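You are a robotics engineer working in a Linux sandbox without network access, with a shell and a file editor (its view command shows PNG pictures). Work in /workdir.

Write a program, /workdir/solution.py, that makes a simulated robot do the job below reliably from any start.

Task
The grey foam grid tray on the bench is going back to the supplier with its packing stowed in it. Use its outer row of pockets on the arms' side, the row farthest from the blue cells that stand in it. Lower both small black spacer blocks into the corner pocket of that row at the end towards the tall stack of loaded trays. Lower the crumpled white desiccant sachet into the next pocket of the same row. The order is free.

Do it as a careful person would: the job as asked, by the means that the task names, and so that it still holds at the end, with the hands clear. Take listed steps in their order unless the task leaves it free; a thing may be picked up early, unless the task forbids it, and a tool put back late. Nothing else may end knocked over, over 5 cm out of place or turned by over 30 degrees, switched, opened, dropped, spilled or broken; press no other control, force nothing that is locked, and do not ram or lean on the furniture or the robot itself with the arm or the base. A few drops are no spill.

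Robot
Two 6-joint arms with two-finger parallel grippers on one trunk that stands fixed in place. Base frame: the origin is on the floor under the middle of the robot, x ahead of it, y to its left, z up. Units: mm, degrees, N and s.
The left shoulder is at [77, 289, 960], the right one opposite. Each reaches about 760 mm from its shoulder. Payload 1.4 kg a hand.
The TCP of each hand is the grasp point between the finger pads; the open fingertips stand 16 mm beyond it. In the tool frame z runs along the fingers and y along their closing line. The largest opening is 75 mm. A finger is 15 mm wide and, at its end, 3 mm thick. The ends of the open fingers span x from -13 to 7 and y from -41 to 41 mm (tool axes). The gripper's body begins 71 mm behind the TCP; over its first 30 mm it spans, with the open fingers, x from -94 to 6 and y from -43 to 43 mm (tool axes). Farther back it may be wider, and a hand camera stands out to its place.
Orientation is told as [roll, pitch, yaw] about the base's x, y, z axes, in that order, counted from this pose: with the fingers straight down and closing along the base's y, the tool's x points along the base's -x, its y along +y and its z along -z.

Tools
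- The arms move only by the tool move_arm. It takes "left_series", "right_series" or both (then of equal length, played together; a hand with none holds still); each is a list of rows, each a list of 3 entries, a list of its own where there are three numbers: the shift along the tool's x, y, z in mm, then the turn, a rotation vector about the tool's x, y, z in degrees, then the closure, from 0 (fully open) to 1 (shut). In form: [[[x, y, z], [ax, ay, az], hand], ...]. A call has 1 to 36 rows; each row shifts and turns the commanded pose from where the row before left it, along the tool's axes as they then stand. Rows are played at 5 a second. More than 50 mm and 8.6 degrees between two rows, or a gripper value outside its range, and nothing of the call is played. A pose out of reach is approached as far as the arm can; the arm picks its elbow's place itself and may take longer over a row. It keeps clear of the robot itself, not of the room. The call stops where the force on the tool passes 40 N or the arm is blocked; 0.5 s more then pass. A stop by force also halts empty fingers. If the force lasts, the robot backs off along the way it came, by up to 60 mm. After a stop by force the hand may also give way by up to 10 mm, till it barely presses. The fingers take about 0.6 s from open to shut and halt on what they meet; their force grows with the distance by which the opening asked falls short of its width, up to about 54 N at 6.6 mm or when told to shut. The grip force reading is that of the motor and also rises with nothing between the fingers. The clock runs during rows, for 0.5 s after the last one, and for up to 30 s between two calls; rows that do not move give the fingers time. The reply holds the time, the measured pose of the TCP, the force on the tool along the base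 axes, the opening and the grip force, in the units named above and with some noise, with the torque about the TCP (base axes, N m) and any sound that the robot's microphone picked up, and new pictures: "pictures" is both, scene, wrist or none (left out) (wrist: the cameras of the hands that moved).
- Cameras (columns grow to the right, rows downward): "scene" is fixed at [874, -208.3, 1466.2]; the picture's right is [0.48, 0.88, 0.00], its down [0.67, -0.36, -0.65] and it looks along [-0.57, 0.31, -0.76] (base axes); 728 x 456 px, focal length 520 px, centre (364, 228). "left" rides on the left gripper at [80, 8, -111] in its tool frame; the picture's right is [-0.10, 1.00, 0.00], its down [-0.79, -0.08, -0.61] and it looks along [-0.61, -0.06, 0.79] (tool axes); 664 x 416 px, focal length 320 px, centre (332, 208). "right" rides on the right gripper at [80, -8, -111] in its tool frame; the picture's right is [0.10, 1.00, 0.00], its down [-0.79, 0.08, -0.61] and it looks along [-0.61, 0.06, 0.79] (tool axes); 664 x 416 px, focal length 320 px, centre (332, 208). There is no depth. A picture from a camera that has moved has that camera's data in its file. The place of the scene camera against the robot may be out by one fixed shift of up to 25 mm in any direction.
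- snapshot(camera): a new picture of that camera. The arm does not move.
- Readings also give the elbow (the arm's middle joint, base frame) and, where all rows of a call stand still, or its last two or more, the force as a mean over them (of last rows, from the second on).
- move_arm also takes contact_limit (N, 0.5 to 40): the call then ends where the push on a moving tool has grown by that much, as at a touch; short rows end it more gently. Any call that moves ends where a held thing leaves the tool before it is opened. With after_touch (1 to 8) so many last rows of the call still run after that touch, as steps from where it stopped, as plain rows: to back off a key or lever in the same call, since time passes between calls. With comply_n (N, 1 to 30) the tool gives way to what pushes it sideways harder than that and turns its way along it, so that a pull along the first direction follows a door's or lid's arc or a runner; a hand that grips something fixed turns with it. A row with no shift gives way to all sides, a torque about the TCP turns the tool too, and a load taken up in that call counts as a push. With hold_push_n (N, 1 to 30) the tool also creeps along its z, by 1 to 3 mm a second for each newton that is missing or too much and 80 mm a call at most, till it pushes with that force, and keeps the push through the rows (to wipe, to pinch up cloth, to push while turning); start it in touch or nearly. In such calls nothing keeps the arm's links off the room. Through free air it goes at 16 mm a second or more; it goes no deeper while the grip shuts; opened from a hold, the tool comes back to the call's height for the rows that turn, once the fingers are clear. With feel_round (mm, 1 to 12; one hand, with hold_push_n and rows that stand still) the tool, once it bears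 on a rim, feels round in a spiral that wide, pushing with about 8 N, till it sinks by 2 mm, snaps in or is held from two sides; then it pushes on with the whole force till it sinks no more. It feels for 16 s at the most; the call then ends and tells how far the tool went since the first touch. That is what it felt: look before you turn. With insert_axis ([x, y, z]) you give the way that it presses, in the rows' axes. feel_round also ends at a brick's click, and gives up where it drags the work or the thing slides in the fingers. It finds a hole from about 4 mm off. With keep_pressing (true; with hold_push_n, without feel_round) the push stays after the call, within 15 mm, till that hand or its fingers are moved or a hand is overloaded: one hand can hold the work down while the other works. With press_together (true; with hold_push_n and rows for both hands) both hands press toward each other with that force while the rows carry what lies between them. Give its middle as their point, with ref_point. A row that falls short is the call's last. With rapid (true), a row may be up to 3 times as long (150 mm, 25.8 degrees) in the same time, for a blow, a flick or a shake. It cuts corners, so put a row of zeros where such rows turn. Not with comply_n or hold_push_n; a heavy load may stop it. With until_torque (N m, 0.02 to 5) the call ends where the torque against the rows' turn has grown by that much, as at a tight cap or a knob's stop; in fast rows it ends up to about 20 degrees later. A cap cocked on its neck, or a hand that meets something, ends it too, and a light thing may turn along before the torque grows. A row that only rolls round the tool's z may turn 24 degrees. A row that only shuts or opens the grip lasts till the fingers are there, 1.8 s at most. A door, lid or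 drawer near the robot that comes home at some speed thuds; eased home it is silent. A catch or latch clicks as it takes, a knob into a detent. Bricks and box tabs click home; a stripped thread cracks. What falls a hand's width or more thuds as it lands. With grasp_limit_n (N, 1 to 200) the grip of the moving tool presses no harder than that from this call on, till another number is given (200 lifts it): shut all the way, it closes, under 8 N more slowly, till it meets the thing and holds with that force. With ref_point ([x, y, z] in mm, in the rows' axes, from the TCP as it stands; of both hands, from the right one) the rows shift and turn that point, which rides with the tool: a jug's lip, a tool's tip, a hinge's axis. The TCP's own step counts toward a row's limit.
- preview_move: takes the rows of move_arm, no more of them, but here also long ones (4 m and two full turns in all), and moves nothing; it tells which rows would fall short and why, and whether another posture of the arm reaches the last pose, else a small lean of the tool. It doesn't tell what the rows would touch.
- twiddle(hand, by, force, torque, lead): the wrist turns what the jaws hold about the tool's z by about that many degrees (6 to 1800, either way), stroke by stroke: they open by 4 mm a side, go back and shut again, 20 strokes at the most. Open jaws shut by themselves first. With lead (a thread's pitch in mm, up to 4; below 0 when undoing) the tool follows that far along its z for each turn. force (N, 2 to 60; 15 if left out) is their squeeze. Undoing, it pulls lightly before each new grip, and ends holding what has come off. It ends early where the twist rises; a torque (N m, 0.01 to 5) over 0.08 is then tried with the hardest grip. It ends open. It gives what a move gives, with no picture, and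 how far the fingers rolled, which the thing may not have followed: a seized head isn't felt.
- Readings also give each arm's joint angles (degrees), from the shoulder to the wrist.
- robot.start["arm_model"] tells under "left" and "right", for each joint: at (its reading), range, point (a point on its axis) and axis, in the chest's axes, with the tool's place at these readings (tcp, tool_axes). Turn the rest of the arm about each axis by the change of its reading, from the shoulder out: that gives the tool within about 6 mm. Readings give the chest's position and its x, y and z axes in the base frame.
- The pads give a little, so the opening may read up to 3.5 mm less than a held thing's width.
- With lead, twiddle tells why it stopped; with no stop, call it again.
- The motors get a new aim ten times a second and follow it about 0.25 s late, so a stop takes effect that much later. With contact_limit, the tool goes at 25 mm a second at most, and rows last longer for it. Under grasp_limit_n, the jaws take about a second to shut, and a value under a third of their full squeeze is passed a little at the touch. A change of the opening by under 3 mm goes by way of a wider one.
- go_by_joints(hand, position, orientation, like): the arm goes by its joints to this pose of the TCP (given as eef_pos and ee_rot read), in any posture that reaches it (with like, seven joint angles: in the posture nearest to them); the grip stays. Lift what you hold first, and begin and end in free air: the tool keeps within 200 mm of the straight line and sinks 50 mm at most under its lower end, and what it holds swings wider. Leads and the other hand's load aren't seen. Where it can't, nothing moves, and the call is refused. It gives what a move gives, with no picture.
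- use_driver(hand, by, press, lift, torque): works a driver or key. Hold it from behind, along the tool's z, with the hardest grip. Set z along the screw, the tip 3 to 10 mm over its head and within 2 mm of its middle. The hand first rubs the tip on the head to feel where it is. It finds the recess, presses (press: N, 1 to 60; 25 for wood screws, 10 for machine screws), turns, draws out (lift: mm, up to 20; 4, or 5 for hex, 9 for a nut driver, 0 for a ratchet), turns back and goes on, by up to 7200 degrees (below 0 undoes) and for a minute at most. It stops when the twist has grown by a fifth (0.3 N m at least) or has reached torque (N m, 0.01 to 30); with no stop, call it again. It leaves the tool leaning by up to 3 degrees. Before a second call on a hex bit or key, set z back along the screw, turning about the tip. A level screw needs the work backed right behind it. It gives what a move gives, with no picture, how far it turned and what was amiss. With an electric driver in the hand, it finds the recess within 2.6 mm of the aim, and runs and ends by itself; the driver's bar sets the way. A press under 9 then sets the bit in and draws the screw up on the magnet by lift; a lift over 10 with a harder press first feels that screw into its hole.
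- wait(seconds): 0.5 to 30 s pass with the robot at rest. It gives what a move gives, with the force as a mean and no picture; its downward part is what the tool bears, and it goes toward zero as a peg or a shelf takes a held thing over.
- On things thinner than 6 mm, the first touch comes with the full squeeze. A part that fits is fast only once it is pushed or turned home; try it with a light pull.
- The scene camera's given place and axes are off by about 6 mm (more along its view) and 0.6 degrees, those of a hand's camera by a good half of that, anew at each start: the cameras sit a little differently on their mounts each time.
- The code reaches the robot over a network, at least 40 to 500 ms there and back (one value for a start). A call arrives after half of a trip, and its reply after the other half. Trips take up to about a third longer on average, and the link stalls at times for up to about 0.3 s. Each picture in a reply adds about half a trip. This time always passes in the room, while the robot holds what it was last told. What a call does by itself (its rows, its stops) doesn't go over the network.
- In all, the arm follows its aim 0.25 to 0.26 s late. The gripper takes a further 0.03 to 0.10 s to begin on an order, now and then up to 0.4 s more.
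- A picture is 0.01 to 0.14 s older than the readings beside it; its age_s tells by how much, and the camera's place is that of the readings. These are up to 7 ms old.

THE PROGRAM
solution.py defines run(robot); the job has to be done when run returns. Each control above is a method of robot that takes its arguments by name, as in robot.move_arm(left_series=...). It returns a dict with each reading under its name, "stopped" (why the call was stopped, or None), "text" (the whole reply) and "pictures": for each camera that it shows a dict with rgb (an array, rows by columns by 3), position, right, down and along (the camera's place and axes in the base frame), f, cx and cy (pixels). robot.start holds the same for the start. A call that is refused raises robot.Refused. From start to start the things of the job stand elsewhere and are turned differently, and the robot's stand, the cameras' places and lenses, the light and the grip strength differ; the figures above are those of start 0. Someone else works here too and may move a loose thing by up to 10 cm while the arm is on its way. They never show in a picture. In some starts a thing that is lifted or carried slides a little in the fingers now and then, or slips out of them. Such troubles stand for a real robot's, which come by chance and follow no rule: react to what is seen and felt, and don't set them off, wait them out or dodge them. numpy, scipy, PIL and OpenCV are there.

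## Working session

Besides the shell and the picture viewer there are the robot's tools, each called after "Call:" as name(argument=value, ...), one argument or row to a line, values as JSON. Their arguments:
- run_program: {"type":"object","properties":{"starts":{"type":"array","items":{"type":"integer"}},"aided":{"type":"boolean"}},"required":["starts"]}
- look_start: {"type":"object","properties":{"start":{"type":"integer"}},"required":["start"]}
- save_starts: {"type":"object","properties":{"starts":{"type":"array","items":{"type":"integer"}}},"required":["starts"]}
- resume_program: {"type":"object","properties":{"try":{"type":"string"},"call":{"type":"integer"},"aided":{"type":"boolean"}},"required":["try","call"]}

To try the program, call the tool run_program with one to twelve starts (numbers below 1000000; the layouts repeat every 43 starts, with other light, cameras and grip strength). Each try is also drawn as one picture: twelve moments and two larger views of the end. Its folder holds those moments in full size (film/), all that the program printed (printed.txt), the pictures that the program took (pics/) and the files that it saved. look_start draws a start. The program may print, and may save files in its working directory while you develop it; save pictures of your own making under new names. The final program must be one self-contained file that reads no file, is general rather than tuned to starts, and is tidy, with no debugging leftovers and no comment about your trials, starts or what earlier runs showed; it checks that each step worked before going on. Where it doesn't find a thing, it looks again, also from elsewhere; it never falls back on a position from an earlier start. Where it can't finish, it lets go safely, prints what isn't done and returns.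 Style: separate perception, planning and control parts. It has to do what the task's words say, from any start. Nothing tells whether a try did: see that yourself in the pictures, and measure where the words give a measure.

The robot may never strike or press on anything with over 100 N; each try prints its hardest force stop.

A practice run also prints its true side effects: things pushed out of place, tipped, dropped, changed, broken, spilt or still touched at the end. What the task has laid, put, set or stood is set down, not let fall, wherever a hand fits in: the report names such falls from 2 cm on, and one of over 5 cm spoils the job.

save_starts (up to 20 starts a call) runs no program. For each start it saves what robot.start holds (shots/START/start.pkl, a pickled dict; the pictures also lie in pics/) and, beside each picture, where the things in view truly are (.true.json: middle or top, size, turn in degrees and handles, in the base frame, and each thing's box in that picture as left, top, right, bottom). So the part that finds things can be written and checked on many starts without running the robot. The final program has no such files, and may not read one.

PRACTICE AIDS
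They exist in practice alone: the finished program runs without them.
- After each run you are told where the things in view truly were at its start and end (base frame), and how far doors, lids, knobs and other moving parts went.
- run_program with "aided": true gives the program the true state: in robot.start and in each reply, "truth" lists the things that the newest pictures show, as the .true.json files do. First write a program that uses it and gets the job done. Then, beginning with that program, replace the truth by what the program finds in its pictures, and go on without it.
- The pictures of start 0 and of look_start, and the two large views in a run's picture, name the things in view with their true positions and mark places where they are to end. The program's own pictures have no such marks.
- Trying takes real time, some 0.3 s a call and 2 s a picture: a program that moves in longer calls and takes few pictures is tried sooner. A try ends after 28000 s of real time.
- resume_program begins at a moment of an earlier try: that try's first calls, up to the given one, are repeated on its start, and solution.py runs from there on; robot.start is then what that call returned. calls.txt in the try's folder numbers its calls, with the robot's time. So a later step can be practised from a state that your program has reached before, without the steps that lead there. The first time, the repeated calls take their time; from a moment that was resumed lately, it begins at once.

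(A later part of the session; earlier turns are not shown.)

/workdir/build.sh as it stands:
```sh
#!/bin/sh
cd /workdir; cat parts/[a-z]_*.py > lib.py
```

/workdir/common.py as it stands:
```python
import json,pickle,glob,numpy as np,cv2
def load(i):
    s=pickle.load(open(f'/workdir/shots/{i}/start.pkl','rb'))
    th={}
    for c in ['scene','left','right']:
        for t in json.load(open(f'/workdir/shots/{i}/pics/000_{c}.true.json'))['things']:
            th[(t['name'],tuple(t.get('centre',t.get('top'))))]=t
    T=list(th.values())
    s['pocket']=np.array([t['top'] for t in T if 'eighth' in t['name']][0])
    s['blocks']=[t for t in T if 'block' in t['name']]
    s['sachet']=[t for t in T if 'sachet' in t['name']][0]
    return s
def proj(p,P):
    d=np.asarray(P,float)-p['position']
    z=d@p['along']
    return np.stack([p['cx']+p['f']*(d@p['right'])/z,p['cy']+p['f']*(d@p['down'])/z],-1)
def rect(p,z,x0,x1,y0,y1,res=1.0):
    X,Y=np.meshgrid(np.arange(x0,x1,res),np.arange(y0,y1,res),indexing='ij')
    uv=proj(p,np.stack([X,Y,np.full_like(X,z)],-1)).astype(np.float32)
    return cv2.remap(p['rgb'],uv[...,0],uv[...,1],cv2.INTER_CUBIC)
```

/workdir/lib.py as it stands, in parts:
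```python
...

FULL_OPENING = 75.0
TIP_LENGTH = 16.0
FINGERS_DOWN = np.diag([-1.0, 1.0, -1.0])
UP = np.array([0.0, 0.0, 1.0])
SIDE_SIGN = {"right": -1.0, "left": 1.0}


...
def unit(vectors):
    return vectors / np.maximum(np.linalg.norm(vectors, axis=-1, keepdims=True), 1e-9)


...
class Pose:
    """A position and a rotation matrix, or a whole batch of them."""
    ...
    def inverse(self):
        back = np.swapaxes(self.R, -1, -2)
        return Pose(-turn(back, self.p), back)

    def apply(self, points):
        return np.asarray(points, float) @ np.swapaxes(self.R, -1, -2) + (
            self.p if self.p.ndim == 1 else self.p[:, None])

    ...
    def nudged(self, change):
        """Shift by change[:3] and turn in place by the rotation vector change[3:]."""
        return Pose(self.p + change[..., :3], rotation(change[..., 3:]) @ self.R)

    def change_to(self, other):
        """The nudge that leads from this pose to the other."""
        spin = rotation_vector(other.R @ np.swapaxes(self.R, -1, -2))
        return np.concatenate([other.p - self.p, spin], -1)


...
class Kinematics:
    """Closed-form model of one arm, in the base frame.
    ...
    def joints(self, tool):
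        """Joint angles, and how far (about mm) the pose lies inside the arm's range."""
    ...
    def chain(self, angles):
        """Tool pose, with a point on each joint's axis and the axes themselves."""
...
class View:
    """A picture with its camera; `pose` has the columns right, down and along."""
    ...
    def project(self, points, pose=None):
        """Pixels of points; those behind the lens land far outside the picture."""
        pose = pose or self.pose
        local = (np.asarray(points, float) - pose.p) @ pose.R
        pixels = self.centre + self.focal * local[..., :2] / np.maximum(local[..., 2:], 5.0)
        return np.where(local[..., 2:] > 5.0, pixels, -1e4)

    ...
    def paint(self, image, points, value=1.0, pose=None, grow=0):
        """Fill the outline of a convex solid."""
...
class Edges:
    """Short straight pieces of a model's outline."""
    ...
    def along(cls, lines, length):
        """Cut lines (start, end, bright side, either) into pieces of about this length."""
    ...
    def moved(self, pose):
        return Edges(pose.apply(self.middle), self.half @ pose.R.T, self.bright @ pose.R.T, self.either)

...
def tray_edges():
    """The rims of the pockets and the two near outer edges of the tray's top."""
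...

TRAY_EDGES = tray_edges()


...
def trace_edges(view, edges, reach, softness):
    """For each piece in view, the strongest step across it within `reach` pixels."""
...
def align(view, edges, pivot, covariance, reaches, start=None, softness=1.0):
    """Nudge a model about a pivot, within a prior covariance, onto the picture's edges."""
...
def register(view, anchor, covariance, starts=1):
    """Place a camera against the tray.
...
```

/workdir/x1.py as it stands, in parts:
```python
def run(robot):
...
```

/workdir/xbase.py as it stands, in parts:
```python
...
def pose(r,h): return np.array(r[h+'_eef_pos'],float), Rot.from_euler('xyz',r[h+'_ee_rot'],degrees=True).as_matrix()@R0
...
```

View /workdir/v/a.png

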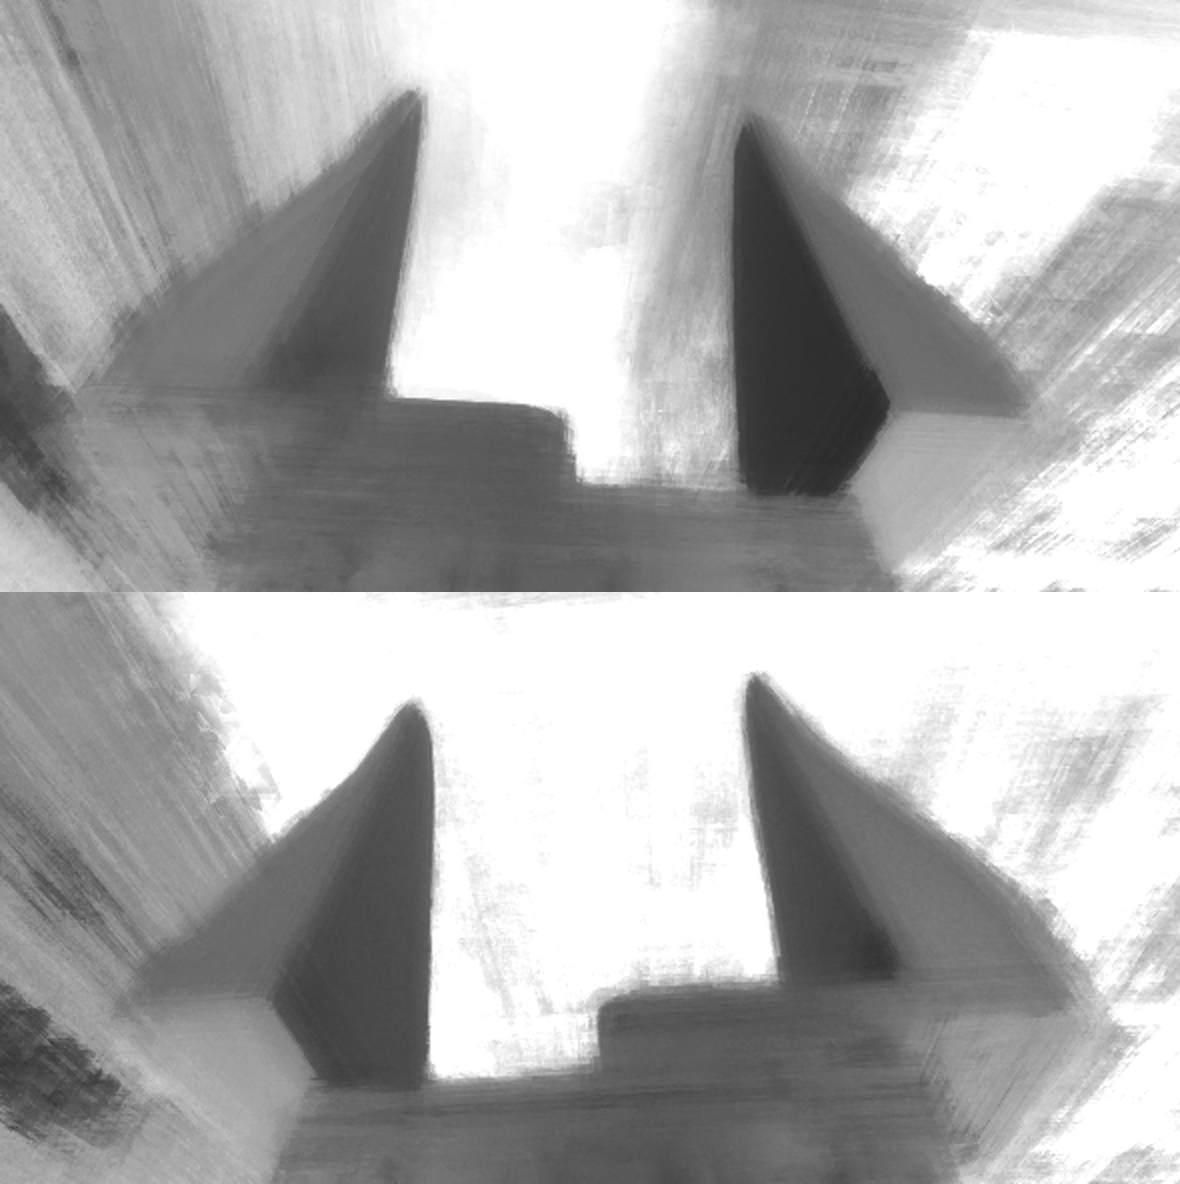

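```bash
cd /workdir; cat > t_fing.py <<'EOF'
from lib import *
from common import load
from scipy.optimize import least_squares
np.set_printoptions(suppress=True,linewidth=200,precision=2)
def toolpose(r,h): return Pose(r[h+'_eef_pos'],Rotation.from_euler('xyz',r[h+'_ee_rot'],degrees=True).as_matrix()@FINGERS_DOWN)
S=[load(i) for i in range(46)]
Z=np.array([15,10,0,-12,-25,-36,-46,-56.])
t=np.array([3,4,6,8.4,13,17,21,24.]); b=np.array([-6,-10,-18,-31,-47,-60,-75,-88.])
def model(t,b,zt):
    L=[]
    for s in (-1,1):
        for k in range(len(Z)-1):
            L.append(((6,s*(37.5+t[k]),Z[k]),(6,s*(37.5+t[k+1]),Z[k+1]),(0,s,0),False))
        for k in range(5):
            L.append(((b[k],s*37.5,Z[k]),(b[k+1],s*37.5,Z[k+1]),(0,-s,0),False))
        L.append(((6,s*37.7,zt),(6,s*40.3,zt),(0,0,1),False))
    return Edges.along(L,100.)
V=[]
for h in ('right','left'):
    for s in S:
        v=View(s['pictures'][h]); v.pose=toolpose(s,h).inverse()@v.stated; V.append(v)
cov=np.diag(np.array([3,3,3,.35,.35,.35])**2)
zt=16.
for it in range(6):
    E=model(t,b,zt); res=[[] for _ in range(len(E.middle))]; C=[];sup=[]
    for v in V:
        m=align(v,E,v.pose.p,cov,[11,7,5,3,2],softness=.3)
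        sup.append(m.support)
        if m.support<6: continue
        C.append(m.change)
    C=np.array(C)
    # residuals with the mean change removed
    for v in V:
        m=align(v,E,v.pose.p,cov,[11,7,5,3,2],softness=.3)
        if m.support<6: continue
        P=E.moved(Pose(v.pose.p).nudged(m.change-C.mean(0)*(1))@Pose(-v.pose.p))
        idx,found,n,w,g=trace_edges(v,P,5,.3)
        d=((found-v.project(P.middle[idx]))*n).sum(1)
        for i,dd,ww in zip(idx,d,w):
            if ww>.8: res[i].append(dd)
    print(it,len(C),C.mean(0),C.std(0),np.median(sup))
    r=np.array([np.median(x) if x else 0 for x in res]); print(r.round(1))
    r=(r[:13]+r[13:])/2
    # pixel sensitivities
    v=V[0]
    def px(t,b,zt):
        E2=model(t,b,zt); o=0
        for v in (V[0],V[46]):
            e=v.project(np.stack([E.middle-E.half,E.middle+E.half],1)); run=e[:,1]-e[:,0]; n=unit(run[:,::-1]*[-1,1]); n*=np.sign(((v.project(E.middle+E.bright)-v.project(E.middle))*n).sum(1))[:,None]
            d=((v.project(E2.middle)-v.project(E.middle))*n).sum(1); o=o+(d[:13]+d[13:])/4
        return o
    x=least_squares(lambda x:np.r_[px(t+x[:8],b+np.r_[x[8:14],0,0],zt+x[14])-r,x*.1,np.diff(t+x[:8],2)*.1],np.zeros(15)).x
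    t=t+x[:8];b=b+np.r_[x[8:14],0,0];zt+=x[14]
    print(t,b,zt)
ims=[]
for v in (V[0],V[1],V[50],V[52]):
    m=align(v,E,v.pose.p,cov,[11,7,5,3,2],softness=.3)
    P=E.moved(Pose(v.pose.p).nudged(m.change)@Pose(-v.pose.p))
    im=cv2.resize(np.clip(v.rgb[:,:,::-1]*1.6,0,255).astype(np.uint8),None,fx=2,fy=2)
    for a,c in zip(v.project(P.middle-P.half),v.project(P.middle+P.half)): cv2.line(im,tuple((a*2).astype(int)),tuple((c*2).astype(int)),(0,255,0))
    ims.append(im[260:700,200:1150])
cv2.imwrite('v/a.png',np.vstack([np.hstack(ims[:2]),np.hstack(ims[2:])]))
EOF
python t_fing.py
```

```text
0 91 [ 0.27 -0.16 -0.46  0.03 -0.14 -0.  ] [2.09 1.85 2.17 0.08 0.08 0.07] 12.87868488629314
[-0.1 -0.3 -0.9 -0.1  1.   1.9  2.7 -0.8 -0.6 -1.8 -5.  -3.9 -1.  -1.  -1.4 -1.9 -0.9  0.1  0.9  1.7  0.2  0.5 -0.8 -3.7 -4.5 -1. ]
[ 2.45  3.92  5.1   7.92 12.91 17.63 21.7  25.11] [ -5.45  -9.43 -18.39 -23.65 -32.7  -53.45 -75.   -88.  ] 15.152053271085416
1 92 [-0.03 -0.23  0.02 -0.   -0.06  0.01] [2.4  1.91 2.64 0.13 0.08 0.08] 21.02532641567607
[ 0.1  0.2  0.1  0.   0.3  0.4  0.5 -0.6 -0.5 -0.   0.4 -2.4 -0.4 -0.8 -0.7 -0.8 -0.9 -0.6 -0.7 -0.8  0.5  0.6  0.8  0.9 -1.2 -0.4]
[ 2.19  3.73  5.    7.67 12.71 17.65 21.55 25.16] [ -4.55 -10.36 -17.26 -26.7  -31.4  -46.17 -75.   -88.  ] 14.788672201538352
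2 92 [-0.   -0.27  0.06 -0.01 -0.01  0.02] [2.45 1.94 2.88 0.13 0.08 0.08] 22.53116484030126
[ 0.5  0.5  0.5  0.5  0.6  0.7  0.8 -0.6 -0.4 -0.5 -0.1 -1.   0.  -0.6 -0.6 -0.6 -0.6 -0.6 -0.7 -0.6  0.6  0.7  0.6  0.9  0.1  0. ]
[ 2.21  3.7   4.98  7.66 12.69 17.66 21.56 25.23] [ -4.01 -11.12 -16.95 -27.48 -31.68 -44.05 -75.   -88.  ] 14.82901572696287
3 92 [-0.   -0.27  0.   -0.01  0.    0.02] [2.44 1.93 2.92 0.12 0.08 0.08] 22.615990840354122
[ 0.5  0.6  0.6  0.5  0.6  0.7  0.8 -0.6 -0.5 -0.6 -0.4 -0.7  0.  -0.6 -0.5 -0.6 -0.6 -0.6 -0.7 -0.7  0.6  0.7  0.5  0.7  0.5  0. ]
[ 2.21  3.7   4.99  7.65 12.69 17.67 21.57 25.29] [ -3.64 -11.48 -16.84 -27.54 -32.   -43.45 -75.   -88.  ] 14.858025728134223
4 92 [ 0.   -0.27 -0.02 -0.01  0.    0.02] [2.44 1.93 2.92 0.12 0.08 0.08] 22.734471986550567
[ 0.5  0.6  0.5  0.5  0.6  0.7  0.8 -0.6 -0.5 -0.6 -0.5 -0.6  0.  -0.5 -0.5 -0.6 -0.6 -0.6 -0.7 -0.7  0.6  0.6  0.5  0.6  0.5  0. ]
[ 2.21  3.69  4.99  7.65 12.69 17.67 21.58 25.31] [ -3.4  -11.66 -16.78 -27.51 -32.13 -43.14 -75.   -88.  ] 14.868141868943324
5 92 [-0.   -0.27 -0.02 -0.01  0.    0.02] [2.44 1.93 2.92 0.12 0.08 0.08] 22.746162372876288
[ 0.5  0.6  0.5  0.5  0.6  0.7  0.7 -0.6 -0.5 -0.6 -0.5 -0.6 -0.  -0.5 -0.5 -0.6 -0.6 -0.6 -0.7 -0.7  0.6  0.6  0.5  0.6  0.5 -0. ]
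[ 2.22  3.7   4.99  7.65 12.69 17.67 21.58 25.31] [ -3.27 -11.76 -16.75 -27.48 -32.2  -42.98 -75.   -88.  ] 14.866696517943629
```

View /workdir/v/a.png

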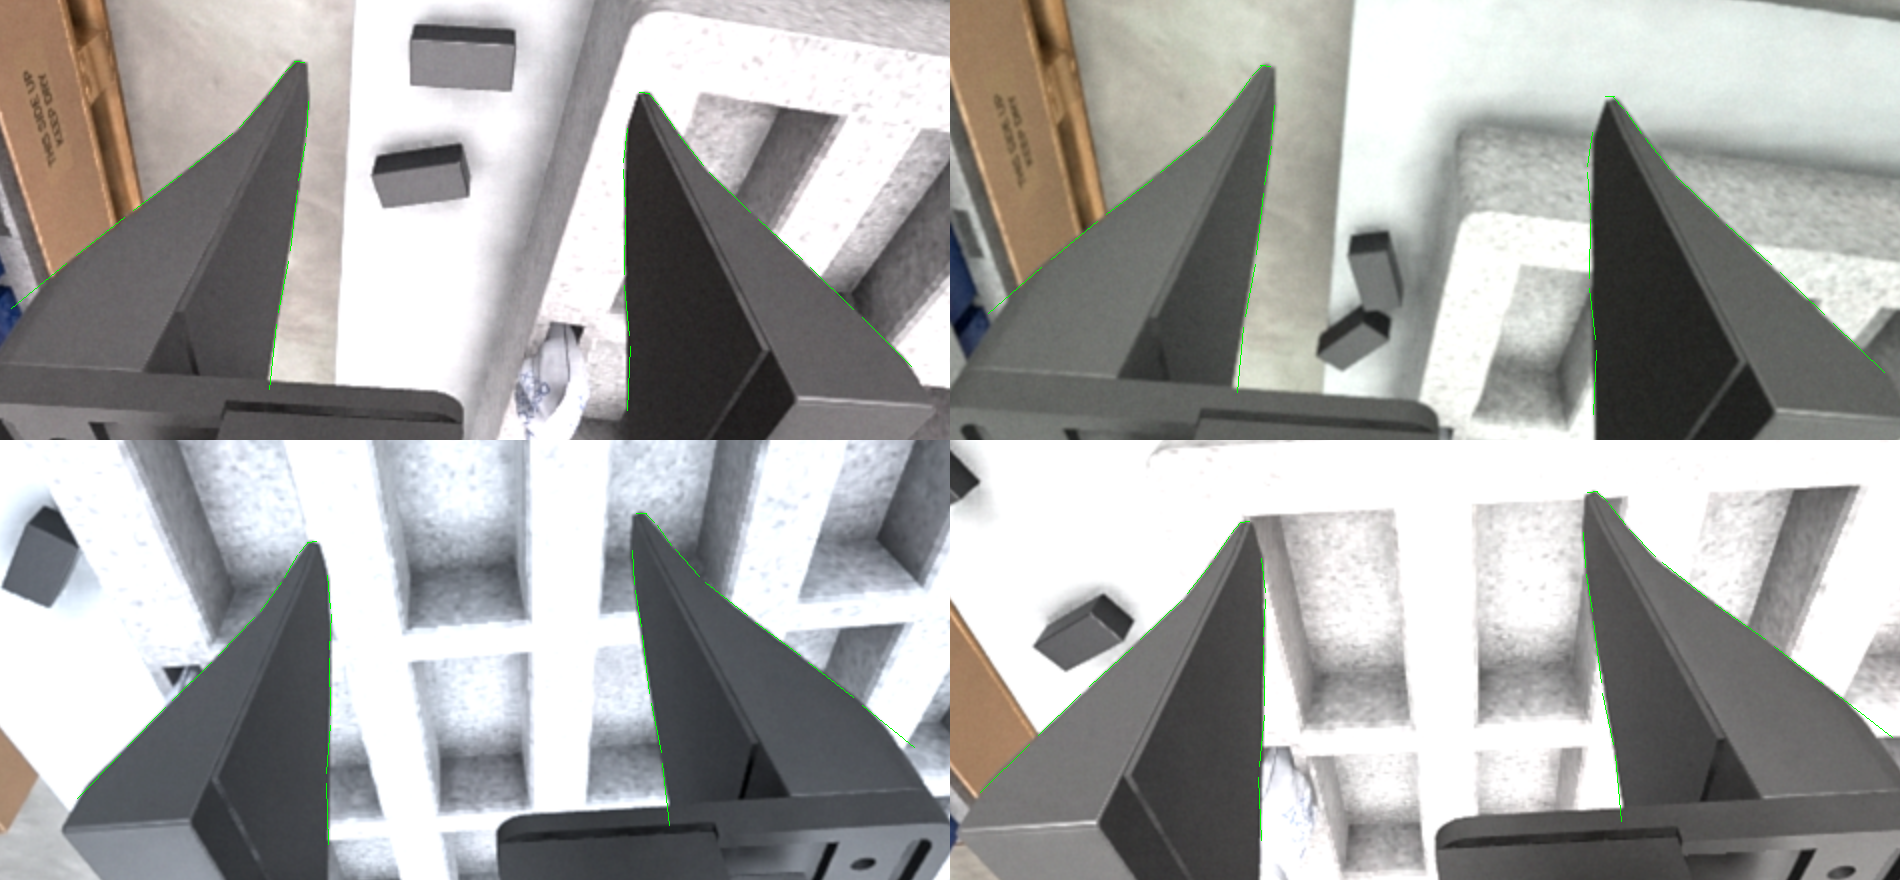

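```bash
cd /workdir; python - <<'EOF'
import re
a=open('parts/a_geometry.py').read()
a=a.replace('''FULL_OPENING = 75.0
TIP_LENGTH = 16.0
''','''FULL_OPENING = 75.0
FINGER_FRONT = 6.0                          # tool x of the fingers' flat side
FINGER_PROFILE = np.array([                 # tool z, thickness, tool x of the back
    (15, 2.2, -4), (10, 3.7, -11), (0, 5.0, -17), (-12, 7.7, -27), (-25, 12.7, -33),
    (-36, 17.7, -44), (-46, 21.6, -75), (-56, 25.3, -88), (-70, 26.0, -88)])
''')
open('parts/a_geometry.py','w').write(a)
b=open('parts/b_vision.py').read()
b=b.replace('''TRAY_EDGES = tray_edges()
''','''def finger_edges():
    """The outline of the open fingers as the hand's own camera sees it."""
    lines = []
    for s in (-1, 1):
        outer = [(FINGER_FRONT, s * (FULL_OPENING / 2 + thick), z) for z, thick, _ in FINGER_PROFILE[:8]]
        inner = [(back, s * FULL_OPENING / 2, z) for z, _, back in FINGER_PROFILE[:6]]
        lines += [(a, b, (0, s, 0), False) for a, b in zip(outer, outer[1:])]
        lines += [(a, b, (0, -s, 0), False) for a, b in zip(inner, inner[1:])]
        lines.append((outer[0], (FINGER_FRONT,) + inner[0][1:], (0, 0, 1), False))
    return Edges.along(lines, 100.0)


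TRAY_EDGES = tray_edges()
FINGER_EDGES = finger_edges()
''')
b+='''

def blind_to_hand(view, mount, opening):
    """Mark the pixels that the fingers and their carriage cover."""
    for s in (-1, 1):
        sections = [[(x, s * (opening / 2 + y), z) for x in (FINGER_FRONT, back) for y in (0, thick)]
                    for z, thick, back in FINGER_PROFILE]
        for upper, lower in zip(sections, sections[1:]):
            view.paint(view.blind, upper + lower, pose=mount, grow=4)
    carriage = [(x, y, z) for x in (FINGER_FRONT + 3, -90) for y in (-66, 66) for z in (-57, -100)]
    view.paint(view.blind, carriage, pose=mount, grow=4)


def calibrate_mount(view, mount):
    """The camera's true pose in the tool frame, from the open fingers in its picture."""
    view.pose = mount
    spread = np.array([3.0, 3.0, 3.0, 0.35, 0.35, 0.35])
    match = align(view, FINGER_EDGES, mount.p, np.diag(spread ** 2), (11, 7, 5, 3, 2), softness=0.3)
    fingers = Pose(mount.p).nudged(match.change) @ Pose(-mount.p)
    return fingers.inverse() @ mount, match.support
'''
open('parts/b_vision.py','w').write(b)
EOF
./build.sh; cat > t_err.py <<'EOF'
from lib import *
from common import load
import pickle
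np.set_printoptions(suppress=True,linewidth=200,precision=1)
def toolpose(r,h): return Pose(r[h+'_eef_pos'],Rotation.from_euler('xyz',r[h+'_ee_rot'],degrees=True).as_matrix()@FINGERS_DOWN)
OUT={}
for st in (0,2,6,20):
    L=[r for r in pickle.load(open(f'runs/006_start{st}/log.pkl','rb')) if 'right' in r['pictures']]
    s=load(st); tray=Pose(np.r_[s['pocket'][:2],798]); K=Kinematics('right')
    v=View(L[0]['pictures']['right']); stated=toolpose(L[0],'right').inverse()@v.stated
    mount,sup=calibrate_mount(v,stated); print(st,'mount',stated.change_to(mount),sup)
    last=np.zeros(6);OUT[st]=[];ims=[]
    for r in L:
        v=View(r['pictures']['right']); read=v.stated@stated.inverse()
        blind_to_hand(v,mount,r['right_opening'])
        g=(tray.inverse()@read).nudged(last); v.pose=g@mount
        m=register(v,g,np.diag(np.array([6,6,6,2,2,2.])**2),starts=8)
        true=tray@g.nudged(m.change); e=read.change_to(true)
        if m.support>40: last=e
        q=K.joints(read)[0]
        print(read.p.round(),q.round(),e,'sd',np.sqrt(np.diag(m.covariance)),round(m.support),round(m.share,2))
        OUT[st].append((read.p,read.R,e,m.covariance,m.support))
        if st==2:
            v.pose=g.nudged(m.change)@mount
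            im=v.rgb[:,:,::-1].astype(np.uint8).copy(); im[v.blind>0,2]=110
            for a,c in zip(v.project(TRAY_EDGES.middle-TRAY_EDGES.half),v.project(TRAY_EDGES.middle+TRAY_EDGES.half)):
                if min(a[0],c[0])>-3000: cv2.line(im,tuple(a.astype(int)),tuple(c.astype(int)),(0,255,0))
            ims.append(im)
    if ims: cv2.imwrite('v/a.png',np.vstack([np.hstack(ims[i:i+3]) for i in range(0,12,3)]))
pickle.dump(OUT,open('err.pkl','wb'))
EOF
time python t_err.py
```

```text
0 mount [-1.  -1.6  1.7  0.1 -0.1 -0.1] 23.46410854077421
[ 329. -130. 1002.] [28. 18. 65. 96.  0. 28.] [ 1.2 -8.3  0.3 -4.   2.1  2.6] sd [1.7 1.1 2.3 0.4 0.3 0.2] 58 0.87
[391. -54. 984.] [ 40.  37.  41.  98.   1. -39.] [  8.9 -11.5  -2.   -4.2   1.5   2.3] sd [0.9 0.9 1.1 0.3 0.2 0.1] 71 0.79
[ 421. -113.  903.] [ 32.  37.  59.  83.   1. -48.] [ 7.3 -8.5 -0.7 -3.8  2.3  2.7] sd [3.3 2.1 5.1 1.1 0.8 0.6] 14 0.76
[ 382. -113.  998.] [30. 18. 65. 84. -7. 29.] [  1.4 -10.6  -4.7  -4.3   2.8   2.4] sd [1.  0.7 1.  0.2 0.2 0.1] 111 0.76
[483.  35. 908.] [ 43.  45.  48.  59. -22.  37.] [  3.6 -14.6 -10.   -5.7   2.3   1.6] sd [0.9 0.4 0.5 0.1 0.1 0.1] 169 0.66
[486.  38. 875.] [ 43.  46.  54.  52. -22.  37.] [  3.5 -13.5 -11.3  -5.7   2.2   1.7] sd [1.1 0.4 0.5 0.1 0.1 0.1] 147 0.66
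[435.  35. 859.] [ 43.  48.  50.  66. -14.  42.] [  5.3 -16.   -6.9  -5.2   2.1   2.3] sd [0.8 0.5 0.5 0.2 0.2 0.2] 48 0.62
[534. -26. 944.] [ 36.  32.  69.  33. -26.  25.] [  1.8 -10.  -12.7  -5.5   3.    1.3] sd [0.9 0.8 0.7 0.1 0.1 0.1] 186 0.68
[591. -27. 922.] [ 34.  40.  68.  16. -28.  19.] [ -2.6  -8.8 -16.8  -5.5   3.3   0.6] sd [2.1 1.  0.7 0.1 0.1 0.2] 140 0.6
[ 434. -131.  899.] [25. 24. 81. 57. -8. 24.] [-3.5 -7.3 -8.8 -4.1  3.   2.1] sd [3.1 0.9 1.9 0.4 0.4 0.2] 48 0.66
[ 437. -150.  856.] [ 23.  28.  84.  57. -17.  62.] [-4.3 -6.  -8.6 -3.9  3.3  2.5] sd [5.8 2.1 5.1 1.5 0.5 0.2] 23 0.71
[ 431. -153.  850.] [ 20.  25.  90.  47.  10. -28.] [ 1.4 -4.8 -7.6 -4.2  2.6  2. ] sd [2.  4.2 4.1 0.9 0.3 0.4] 24 0.98
2 mount [-1.2  0.6 -2.1  0.1  0.  -0.1] 22.49241001640948
[ 328. -130. 1000.] [29. 18. 65. 96.  0. 29.] [-1.6  4.6 -0.8  0.6 -1.3  2. ] sd [1.1 0.8 1.2 0.2 0.2 0.1] 93 0.83
[379. -89. 982.] [ 38.  33.  48.  99.   0. -42.] [ 4.4  3.3 -5.8  1.4 -1.1  1.8] sd [1.  1.  1.4 0.3 0.2 0.2] 63 0.81
[ 421. -136.  905.] [ 29.  34.  63.  82.   0. -50.] [ 3.2  3.3 -4.3  1.5 -1.1  2.1] sd [1.4 1.4 2.2 0.5 0.3 0.3] 24 0.71
[ 383. -135.  997.] [27. 16. 67. 83. -6. 26.] [-2.7  4.  -0.3  0.1 -1.   2.2] sd [0.7 0.6 0.9 0.1 0.1 0.1] 177 0.81
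[514.  10. 903.] [ 38.  47.  45.  59. -20.  33.] [-1.  -0.1 -2.9 -0.8 -0.5  2. ] sd [0.9 0.4 0.4 0.1 0.1 0.1] 206 0.71
[517.  14. 868.] [ 38.  49.  50.  51. -20.  33.] [-2.8 -0.6 -2.4 -0.9 -0.5  2. ] sd [1.2 0.4 0.4 0.1 0.1 0.1] 181 0.69
[467.  12. 854.] [ 38.  52.  45.  67. -12.  37.] [ 0.2 -0.9 -2.7 -0.  -0.4  2.2] sd [0.7 0.4 0.4 0.1 0.2 0.1] 83 0.7
[567. -50. 940.] [ 31.  36.  64.  34. -23.  22.] [-5.5  1.1  1.1 -1.4 -0.6  2.1] sd [0.9 0.8 0.7 0.1 0.1 0.1] 209 0.71
[623. -53. 917.] [ 29.  44.  62.  18. -25.  16.] [-11.1  -0.5   0.1  -1.9  -0.9   1.8] sd [1.8 0.9 0.6 0.1 0.1 0.2] 159 0.67
[ 469. -155.  895.] [20. 29. 73. 59. -6. 19.] [-3.1  2.1 -0.  -0.3 -1.2  2.1] sd [1.9 0.7 1.2 0.2 0.3 0.2] 93 0.7
[ 469. -173.  855.] [ 19.  33.  76.  59. -16.  57.] [-0.3  4.5  1.2 -0.9 -1.2  1.8] sd [5.6 1.1 3.2 0.9 0.2 0.1] 34 0.64
[ 466. -175.  851.] [ 16.  31.  81.  51.  11. -32.] [-0.6  2.1 -1.7  0.4 -2.1  1.9] sd [1.4 1.6 2.2 0.6 0.2 0.3] 34 0.84
6 mount [ 1.8  0.8  1.3  0.1  0.2 -0.1] 22.74713953733027
[ 331. -129.  997.] [28. 19. 64. 97.  0. 29.] [-2.6 -3.1 -7.2  4.6  0.4  0.3] sd [2.7 2.3 3.7 0.4 0.3 0.2] 41 0.38
[347. -66. 991.] [ 38.  33.  45. 101.  -0.  13.] [-7.3  9.9 -4.1  3.8 -1.9 -5.8] sd [1.6 1.2 1.9 0.1 0.3 0.1] 81 0.81
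[ 330. -126.  906.] [32. 23. 80. 78. -0.  7.] [-7.8  9.6 -3.2  3.6 -2.3 -5.6] sd [3.2 5.2 3.6 0.4 0.8 0.3] 25 0.76
[ 308.  -95. 1004.] [ 40.  12.  70.  99. -15.  95.] [-7.3  9.9 -4.1  3.8 -1.9 -5.8] sd [6. 6. 6. 2. 2. 2.] 0 0.0
[ 514. -134.  911.] [ 27.  47.  41.  86. -35.  80.] [-7.3  9.9 -4.1  3.8 -1.9 -5.8] sd [6. 6. 6. 2. 2. 2.] 0 0.0
[ 520. -131.  875.] [ 27.  48.  48.  77. -35.  80.] [-7.3  9.9 -4.1  3.8 -1.9 -5.8] sd [6. 6. 6. 2. 2. 2.] 0 0.0
[491. -97. 861.] [ 28.  49.  47.  81. -21.  82.] [-7.3  9.9 -4.1  3.8 -1.9 -5.8] sd [6. 6. 6. 2. 2. 2.] 0 0.0
[ 495. -210.  934.] [ 24.  30.  70.  68. -49.  74.] [-7.3  9.9 -4.1  3.8 -1.9 -5.8] sd [6. 6. 6. 2. 2. 2.] 0 0.0
[ 530. -259.  925.] [ 19.  30.  78.  46. -57.  60.] [-7.3  9.9 -4.1  3.8 -1.9 -5.8] sd [6. 6. 6. 2. 2. 2.] 0 0.0
[ 354. -192.  907.] [ 24.   9.  97.  70. -21.  77.] [-7.3  9.9 -4.1  3.8 -1.9 -5.8] sd [6. 6. 6. 2. 2. 2.] 0 0.0
[ 336. -205.  862.] [ 22.  14. 102.  73. -19. 115.] [-7.3  9.9 -4.1  3.8 -1.9 -5.8] sd [6. 6. 6. 2. 2. 2.] 0 0.0
[ 335. -204.  857.] [ 21.   4. 116.  43. -10.  25.] [-6.8 12.9 -0.1  5.  -3.6 -5.1] sd [5.  3.8 2.3 0.3 0.2 0.3] 72 0.66
20 mount [-1.   2.4  6.2 -0.2  0.2  0. ] 22.0440816525335
[ 330. -130. 1001.] [28. 18. 64. 96.  1. 28.] [ 1.7 -5.2 -0.5 -3.2  0.8 -0.4] sd [1.5 1.2 1.3 0.2 0.3 0.2] 63 0.82
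[ 380. -137.  983.] [ 32.  25.  59.  95.   0. -47.] [ 2.2 -7.   0.8 -3.2  0.8 -0.4] sd [1.1 1.3 2.1 0.4 0.3 0.2] 49 0.88
[ 421. -184.  907.] [ 23.  29.  71.  79.   0. -56.] [ 1.4 -5.2  0.9 -2.7  1.4  0.1] sd [1.9 1.9 3.1 0.6 0.5 0.5] 21 0.87
[ 382. -185.  997.] [19. 11. 74. 81. -4. 19.] [ 0.1 -4.  -3.2 -2.4  2.  -0.3] sd [0.8 0.7 1.  0.1 0.1 0.1] 140 0.77
[565. -38. 906.] [ 30.  50.  40.  58. -16.  26.] [ 0.4 -6.4 -7.  -2.5  1.8 -1. ] sd [0.9 0.4 0.5 0.1 0.1 0.1] 174 0.65
[568. -36. 871.] [ 30.  52.  45.  51. -16.  26.] [-6.  -6.5 -7.  -2.6  1.7 -1.1] sd [1.1 0.4 0.5 0.1 0.1 0.1] 154 0.64
[518. -38. 857.] [ 31.  55.  39.  68. -10.  29.] [ 1.8 -7.3 -4.5 -2.9  1.6 -0.6] sd [0.7 0.4 0.5 0.1 0.2 0.1] 70 0.62
[ 615. -101.  941.] [ 23.  40.  58.  34. -17.  16.] [-1.4 -3.1 -8.2 -1.7  2.5 -1. ] sd [0.9 0.8 0.7 0.1 0.1 0.1] 183 0.69
[ 671. -101.  923.] [ 22.  48.  54.  19. -18.  12.] [ -4.9   2.  -14.4  -1.5   2.4  -1.5] sd [1.9 0.9 0.6 0.1 0.1 0.2] 148 0.67
[ 517. -205.  895.] [12. 36. 62. 62. -4. 11.] [-0.5 -0.7 -6.7 -2.   2.4 -0.8] sd [1.5 0.7 1.1 0.2 0.2 0.2] 74 0.71
[ 517. -224.  856.] [ 11.  39.  66.  61. -15.  49.] [-1.1  0.3 -5.7 -1.4  1.9 -0.3] sd [5.8 1.6 4.7 1.4 0.3 0.1] 32 0.76
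[ 514. -226.  854.] [  8.  38.  68.  58.  13. -40.] [ 8.7  6.6 -8.6 -2.7  2.4 -0.5] sd [1.  1.5 2.2 0.6 0.3 0.2] 35 0.74
real	0m4.121s
user	0m4.226s
sys	0m0.072s
```

View /workdir/v/a.png

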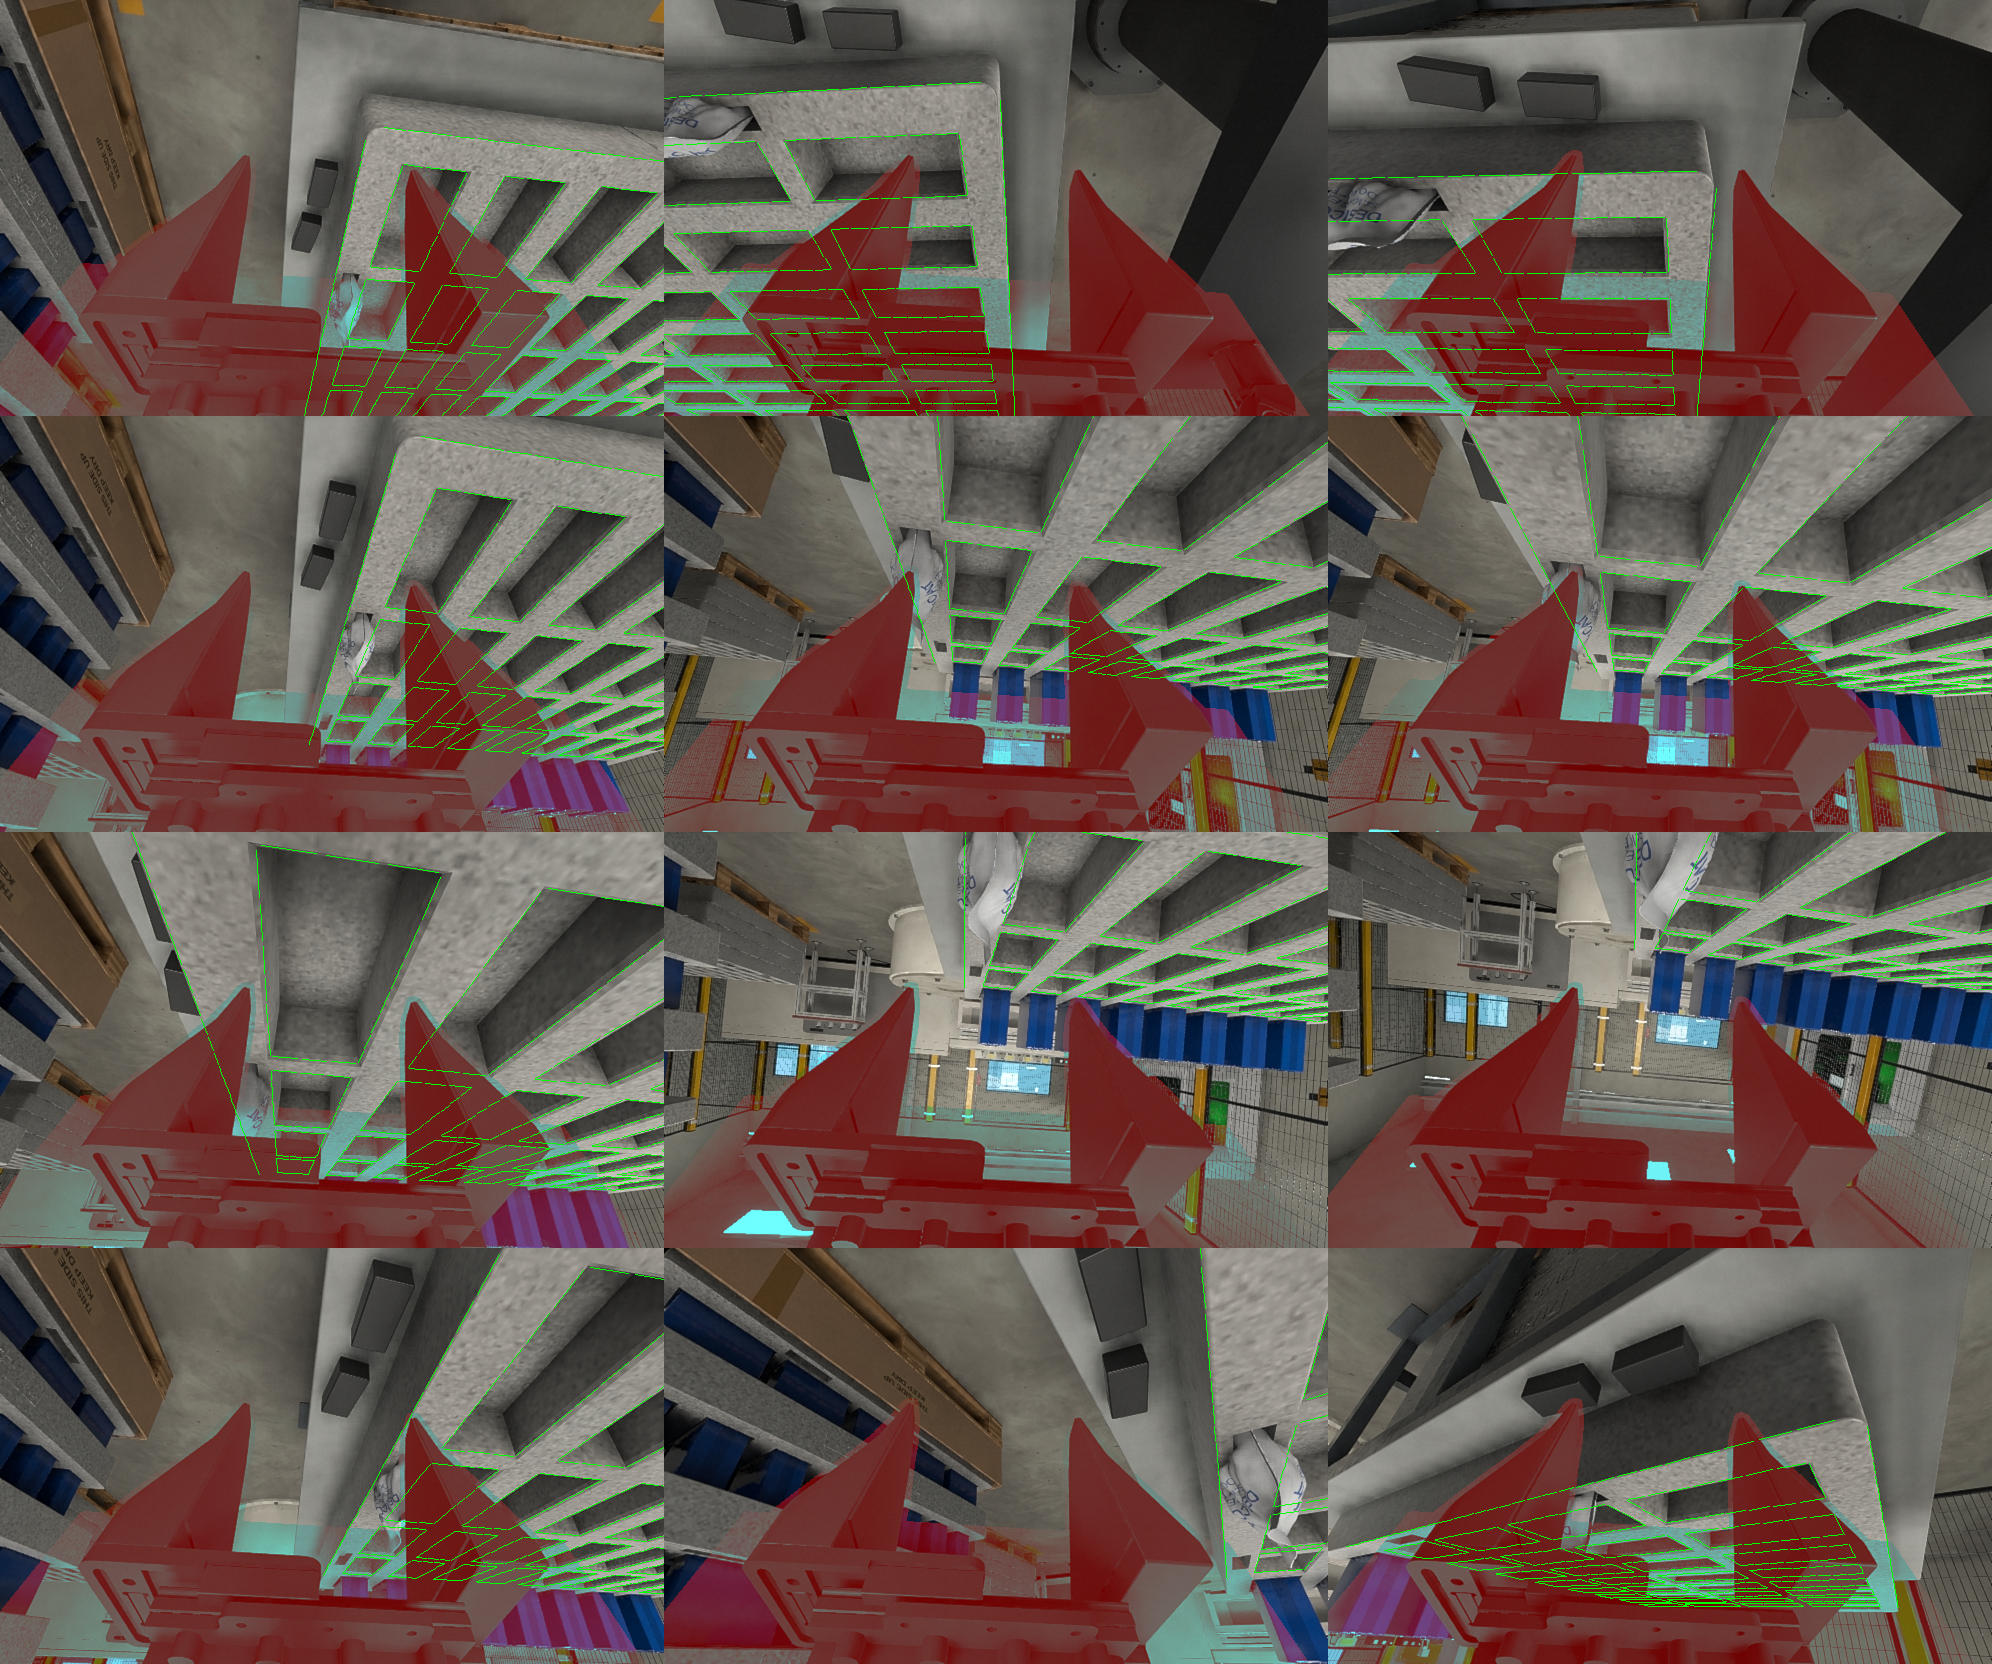

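```bash
cd /workdir; cat > t_err2.py <<'EOF'
from lib import *
import pickle
np.set_printoptions(suppress=True,linewidth=200,precision=1)
O=pickle.load(open('err.pkl','rb'));K=Kinematics('right')
def basis(p,R,kind):
    q=K.joints(Pose(p,R))[0]; tool,pts,ax=K.chain(q)
    J=np.hstack([np.radians(np.cross(ax,p-pts)),ax]).T
    cols=[];sd=[]
    if 'j' in kind: cols.append(J);sd+=[1.5]*6
    if 't' in kind: cols.append(np.block([[R,0*R],[0*R,R]]));sd+=[3]*3+[2]*3
    if 'b' in kind: cols.append(np.vstack([np.eye(3),np.zeros((3,3))]));sd+=[3]*3
    if 'g' in kind:
        c=tool.apply([-43,0,-110]); tau=(np.cross(c-pts,[0,0,-1])*ax).sum(1)
        cols.append(J[:,1:5]*tau[1:5]/[400,300,150,60]);sd+=[1]*4
    if 's' in kind: cols.append(J*np.radians(q-[25,35,60,60,-10,20]));sd+=[1]*6
    return np.hstack(cols),np.array(sd)
for kind in ('j','jb','jt','jg','js','jgt','jgs','jgts','tb'):
    print(kind)
    for st in (0,2,20):
        A=[];y=[];W=[]
        for p,R,e,C,sup in O[st]:
            B,sd=basis(p,R,kind); L=np.linalg.inv(np.linalg.cholesky(C+np.diag([1,1,1,.02,.02,.02])))
            A.append(L@B);y.append(L@e)
        A=np.vstack(A);y=np.concatenate(y)
        x=np.linalg.solve(A.T@A+np.diag(1/sd**2),A.T@y)
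        res=np.array([e-basis(p,R,kind)[0]@x for p,R,e,C,sup in O[st]])
        print('  ',st,'chi',round(((A@x-y)**2).mean(),2),'rms',res.std(0),x)
        if kind=='jg' and st==20: print(res)
EOF
python t_err2.py
```

```text
j
   0 chi 3.38 rms [3.9 2.2 2.1 0.3 0.4 0.3] [-0.4  3.4 -4.2  4.9 -1.5 -3.3]
   2 chi 3.13 rms [3.1 2.  2.  0.4 0.3 0.3] [ 0.1 -0.6  1.5 -1.9  0.4 -2.3]
   20 chi 4.19 rms [3.8 3.8 2.1 0.3 0.3 0.2] [ 0.3  2.6 -3.6  3.7 -2.   0.5]
jb
   0 chi 1.89 rms [2.8 2.  1.4 0.2 0.3 0.3] [ 0.2  1.   0.1  3.2 -1.6 -2.8 13.   1.4  2.5]
   2 chi 2.45 rms [3.2 1.9 1.5 0.4 0.3 0.3] [-0.4  0.5  0.4 -2.   0.4 -2.7 -6.8  1.9  3.1]
   20 chi 3.38 rms [3.9 3.1 1.6 0.3 0.3 0.2] [ 0.7  1.2 -1.9  3.6 -2.   0.8  7.7 -1.5 -3. ]
jt
   0 chi 2.64 rms [3.  2.8 2.1 0.3 0.3 0.3] [-0.3  3.3 -3.3  3.7 -1.8 -1.5 -1.  -2.8 -3.9 -0.1  0.7 -1.8]
   2 chi 1.99 rms [2.4 1.8 2.1 0.2 0.4 0.3] [-0.1  0.   1.3 -2.2  0.7 -1.   1.4 -1.  -5.4  0.3 -0.3 -1.4]
   20 chi 3.5 rms [3.2 3.9 1.8 0.3 0.3 0.2] [ 0.6  2.2 -2.7  2.8 -2.2 -0.1 -0.4 -2.6 -0.7  0.   0.6  0.7]
jg
   0 chi 2.5 rms [3.4 2.5 1.7 0.3 0.2 0.2] [-0.5  4.1 -3.9  4.5 -1.8 -3.3 -0.8 -0.3  1.5  1.8]
   2 chi 1.94 rms [2.5 1.8 2.1 0.4 0.2 0.3] [ 0.3 -1.7  0.8 -2.1  0.2 -2.1  0.8  1.   0.5 -0.4]
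   20 chi 3.54 rms [3.5 4.1 1.8 0.2 0.2 0.2] [ 0.3  2.8 -3.5  3.2 -2.2  0.5 -0.4  0.3  1.1  1.6]
[[-0.5 -1.6 -1.2 -0.1 -0.3 -0.2]
 [ 0.5 -3.4 -0.5 -0.1 -0.1 -0.2]
 [-0.4 -1.7  0.4  0.3  0.1  0.3]
 [-0.7 -0.4 -3.5  0.2  0.1  0.3]
 [ 3.3 -2.9  0.7 -0.   0.2  0. ]
 [-3.3 -3.2  0.9 -0.1  0.1 -0.1]
 [ 4.5 -3.2  1.4 -0.2  0.3  0.1]
 [-0.3 -1.   1.7  0.3  0.2  0.3]
 [-3.9  3.8 -1.8  0.2 -0.1  0.1]
 [ 0.6  2.6 -2.4  0.3  0.2 -0. ]
 [-0.5  2.8 -1.6  0.6 -0.2  0.2]
 [ 9.5 11.1 -3.7 -0.1 -0.   0.3]]
js
   0 chi 1.3 rms [2.8 1.5 1.6 0.2 0.3 0.3] [-0.2  3.2 -4.1  5.  -1.6 -3.3 -1.7 -0.7 -0.1 -0.6 -2.2 -0.4]
   2 chi 1.71 rms [2.6 1.3 1.5 0.4 0.2 0.3] [ 0.3 -0.9  2.  -2.   0.2 -2.  -0.5  0.1 -1.1 -0.8  0.  -0.1]
   20 chi 2.55 rms [3.6 2.8 1.9 0.2 0.2 0.2] [ 0.3  2.4 -3.3  3.6 -1.9  0.4 -1.6 -0.8 -0.9 -0.6 -2.1 -0.1]
jgt
   0 chi 2.38 rms [3.1 2.8 1.9 0.2 0.2 0.3] [-0.3  3.8 -3.3  3.9 -1.9 -1.5 -1.1 -2.5 -2.6 -0.1  0.4 -1.8 -0.5 -0.3  1.   1.2]
   2 chi 1.68 rms [2.3 1.7 2.2 0.2 0.3 0.3] [ 0.1 -0.9  1.3 -2.1  0.5 -0.9  1.  -1.3 -2.9  0.2 -0.3 -1.2  0.5  0.1  0.7 -0.3]
   20 chi 3.02 rms [3.2 3.8 1.7 0.3 0.2 0.2] [ 0.8  1.5 -3.6  3.  -2.4 -0.  -1.3 -2.3  2.5 -0.1  0.5  0.8  0.2  1.1  0.5  0.7]
jgs
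   0 chi 1.24 rms [2.7 1.4 1.6 0.2 0.3 0.3] [-0.2  3.3 -3.5  4.6 -1.5 -3.3 -0.  -0.7  1.3 -0.6 -1.7 -0.5  0.1 -0.1 -2.6 -0.4]
   2 chi 1.48 rms [2.3 1.4 1.6 0.4 0.2 0.3] [ 0.3  0.   0.6 -2.4  0.2 -2.  -0.9  1.4  1.2 -0.5 -0.5  0.9 -0.6  0.1 -0.2 -0.1]
   20 chi 2.34 rms [3.5 2.7 1.9 0.2 0.2 0.2] [ 0.3  1.8 -3.   2.8 -1.9  0.4  0.5 -0.3  2.1  0.1 -1.6 -0.7 -0.3  0.7 -2.  -0.2]
jgts
   0 chi 1.11 rms [2.4 1.8 1.7 0.2 0.3 0.3] [-0.1  2.5 -2.7  3.8 -1.6 -1.4 -2.1 -2.  -2.7  0.   0.2 -1.8  0.6 -0.7  1.1 -0.4 -1.7 -0.6  0.3  0.2 -2.3 -0.4]
   2 chi 1.19 rms [2.3 1.1 1.6 0.2 0.2 0.3] [ 0.1  0.8  1.1 -2.3  0.5 -0.9  0.9 -0.6 -2.7  0.2 -0.4 -1.3 -1.1  0.4  1.5 -0.4 -0.6  0.7 -0.6  0.1 -0.5 -0.1]
   20 chi 1.98 rms [3.2 2.6 1.8 0.3 0.2 0.3] [ 0.6  0.5 -2.7  2.4 -2.1  0.  -2.3 -1.7  1.8  0.1  0.4  0.6  1.   0.6  1.4  0.2 -1.6 -0.6 -0.1  0.6 -1.5 -0.3]
tb
   0 chi 24.43 rms [4.3 3.5 4.8 1.  1.9 0.5] [ -3.4   0.4  -7.1   2.2   3.5  -3.7   3.6 -12.  -16.7]
   2 chi 3.33 rms [2.7 1.8 2.9 0.2 0.7 0.2] [ 2.2 -3.9 -4.4 -0.4 -1.  -2.2  1.4  5.1 -3.5]
   20 chi 9.73 rms [3.4 4.4 3.9 0.5 1.4 0.3] [ -2.    1.6  -6.5   1.9   2.3  -0.2   1.9  -5.5 -13.5]
```

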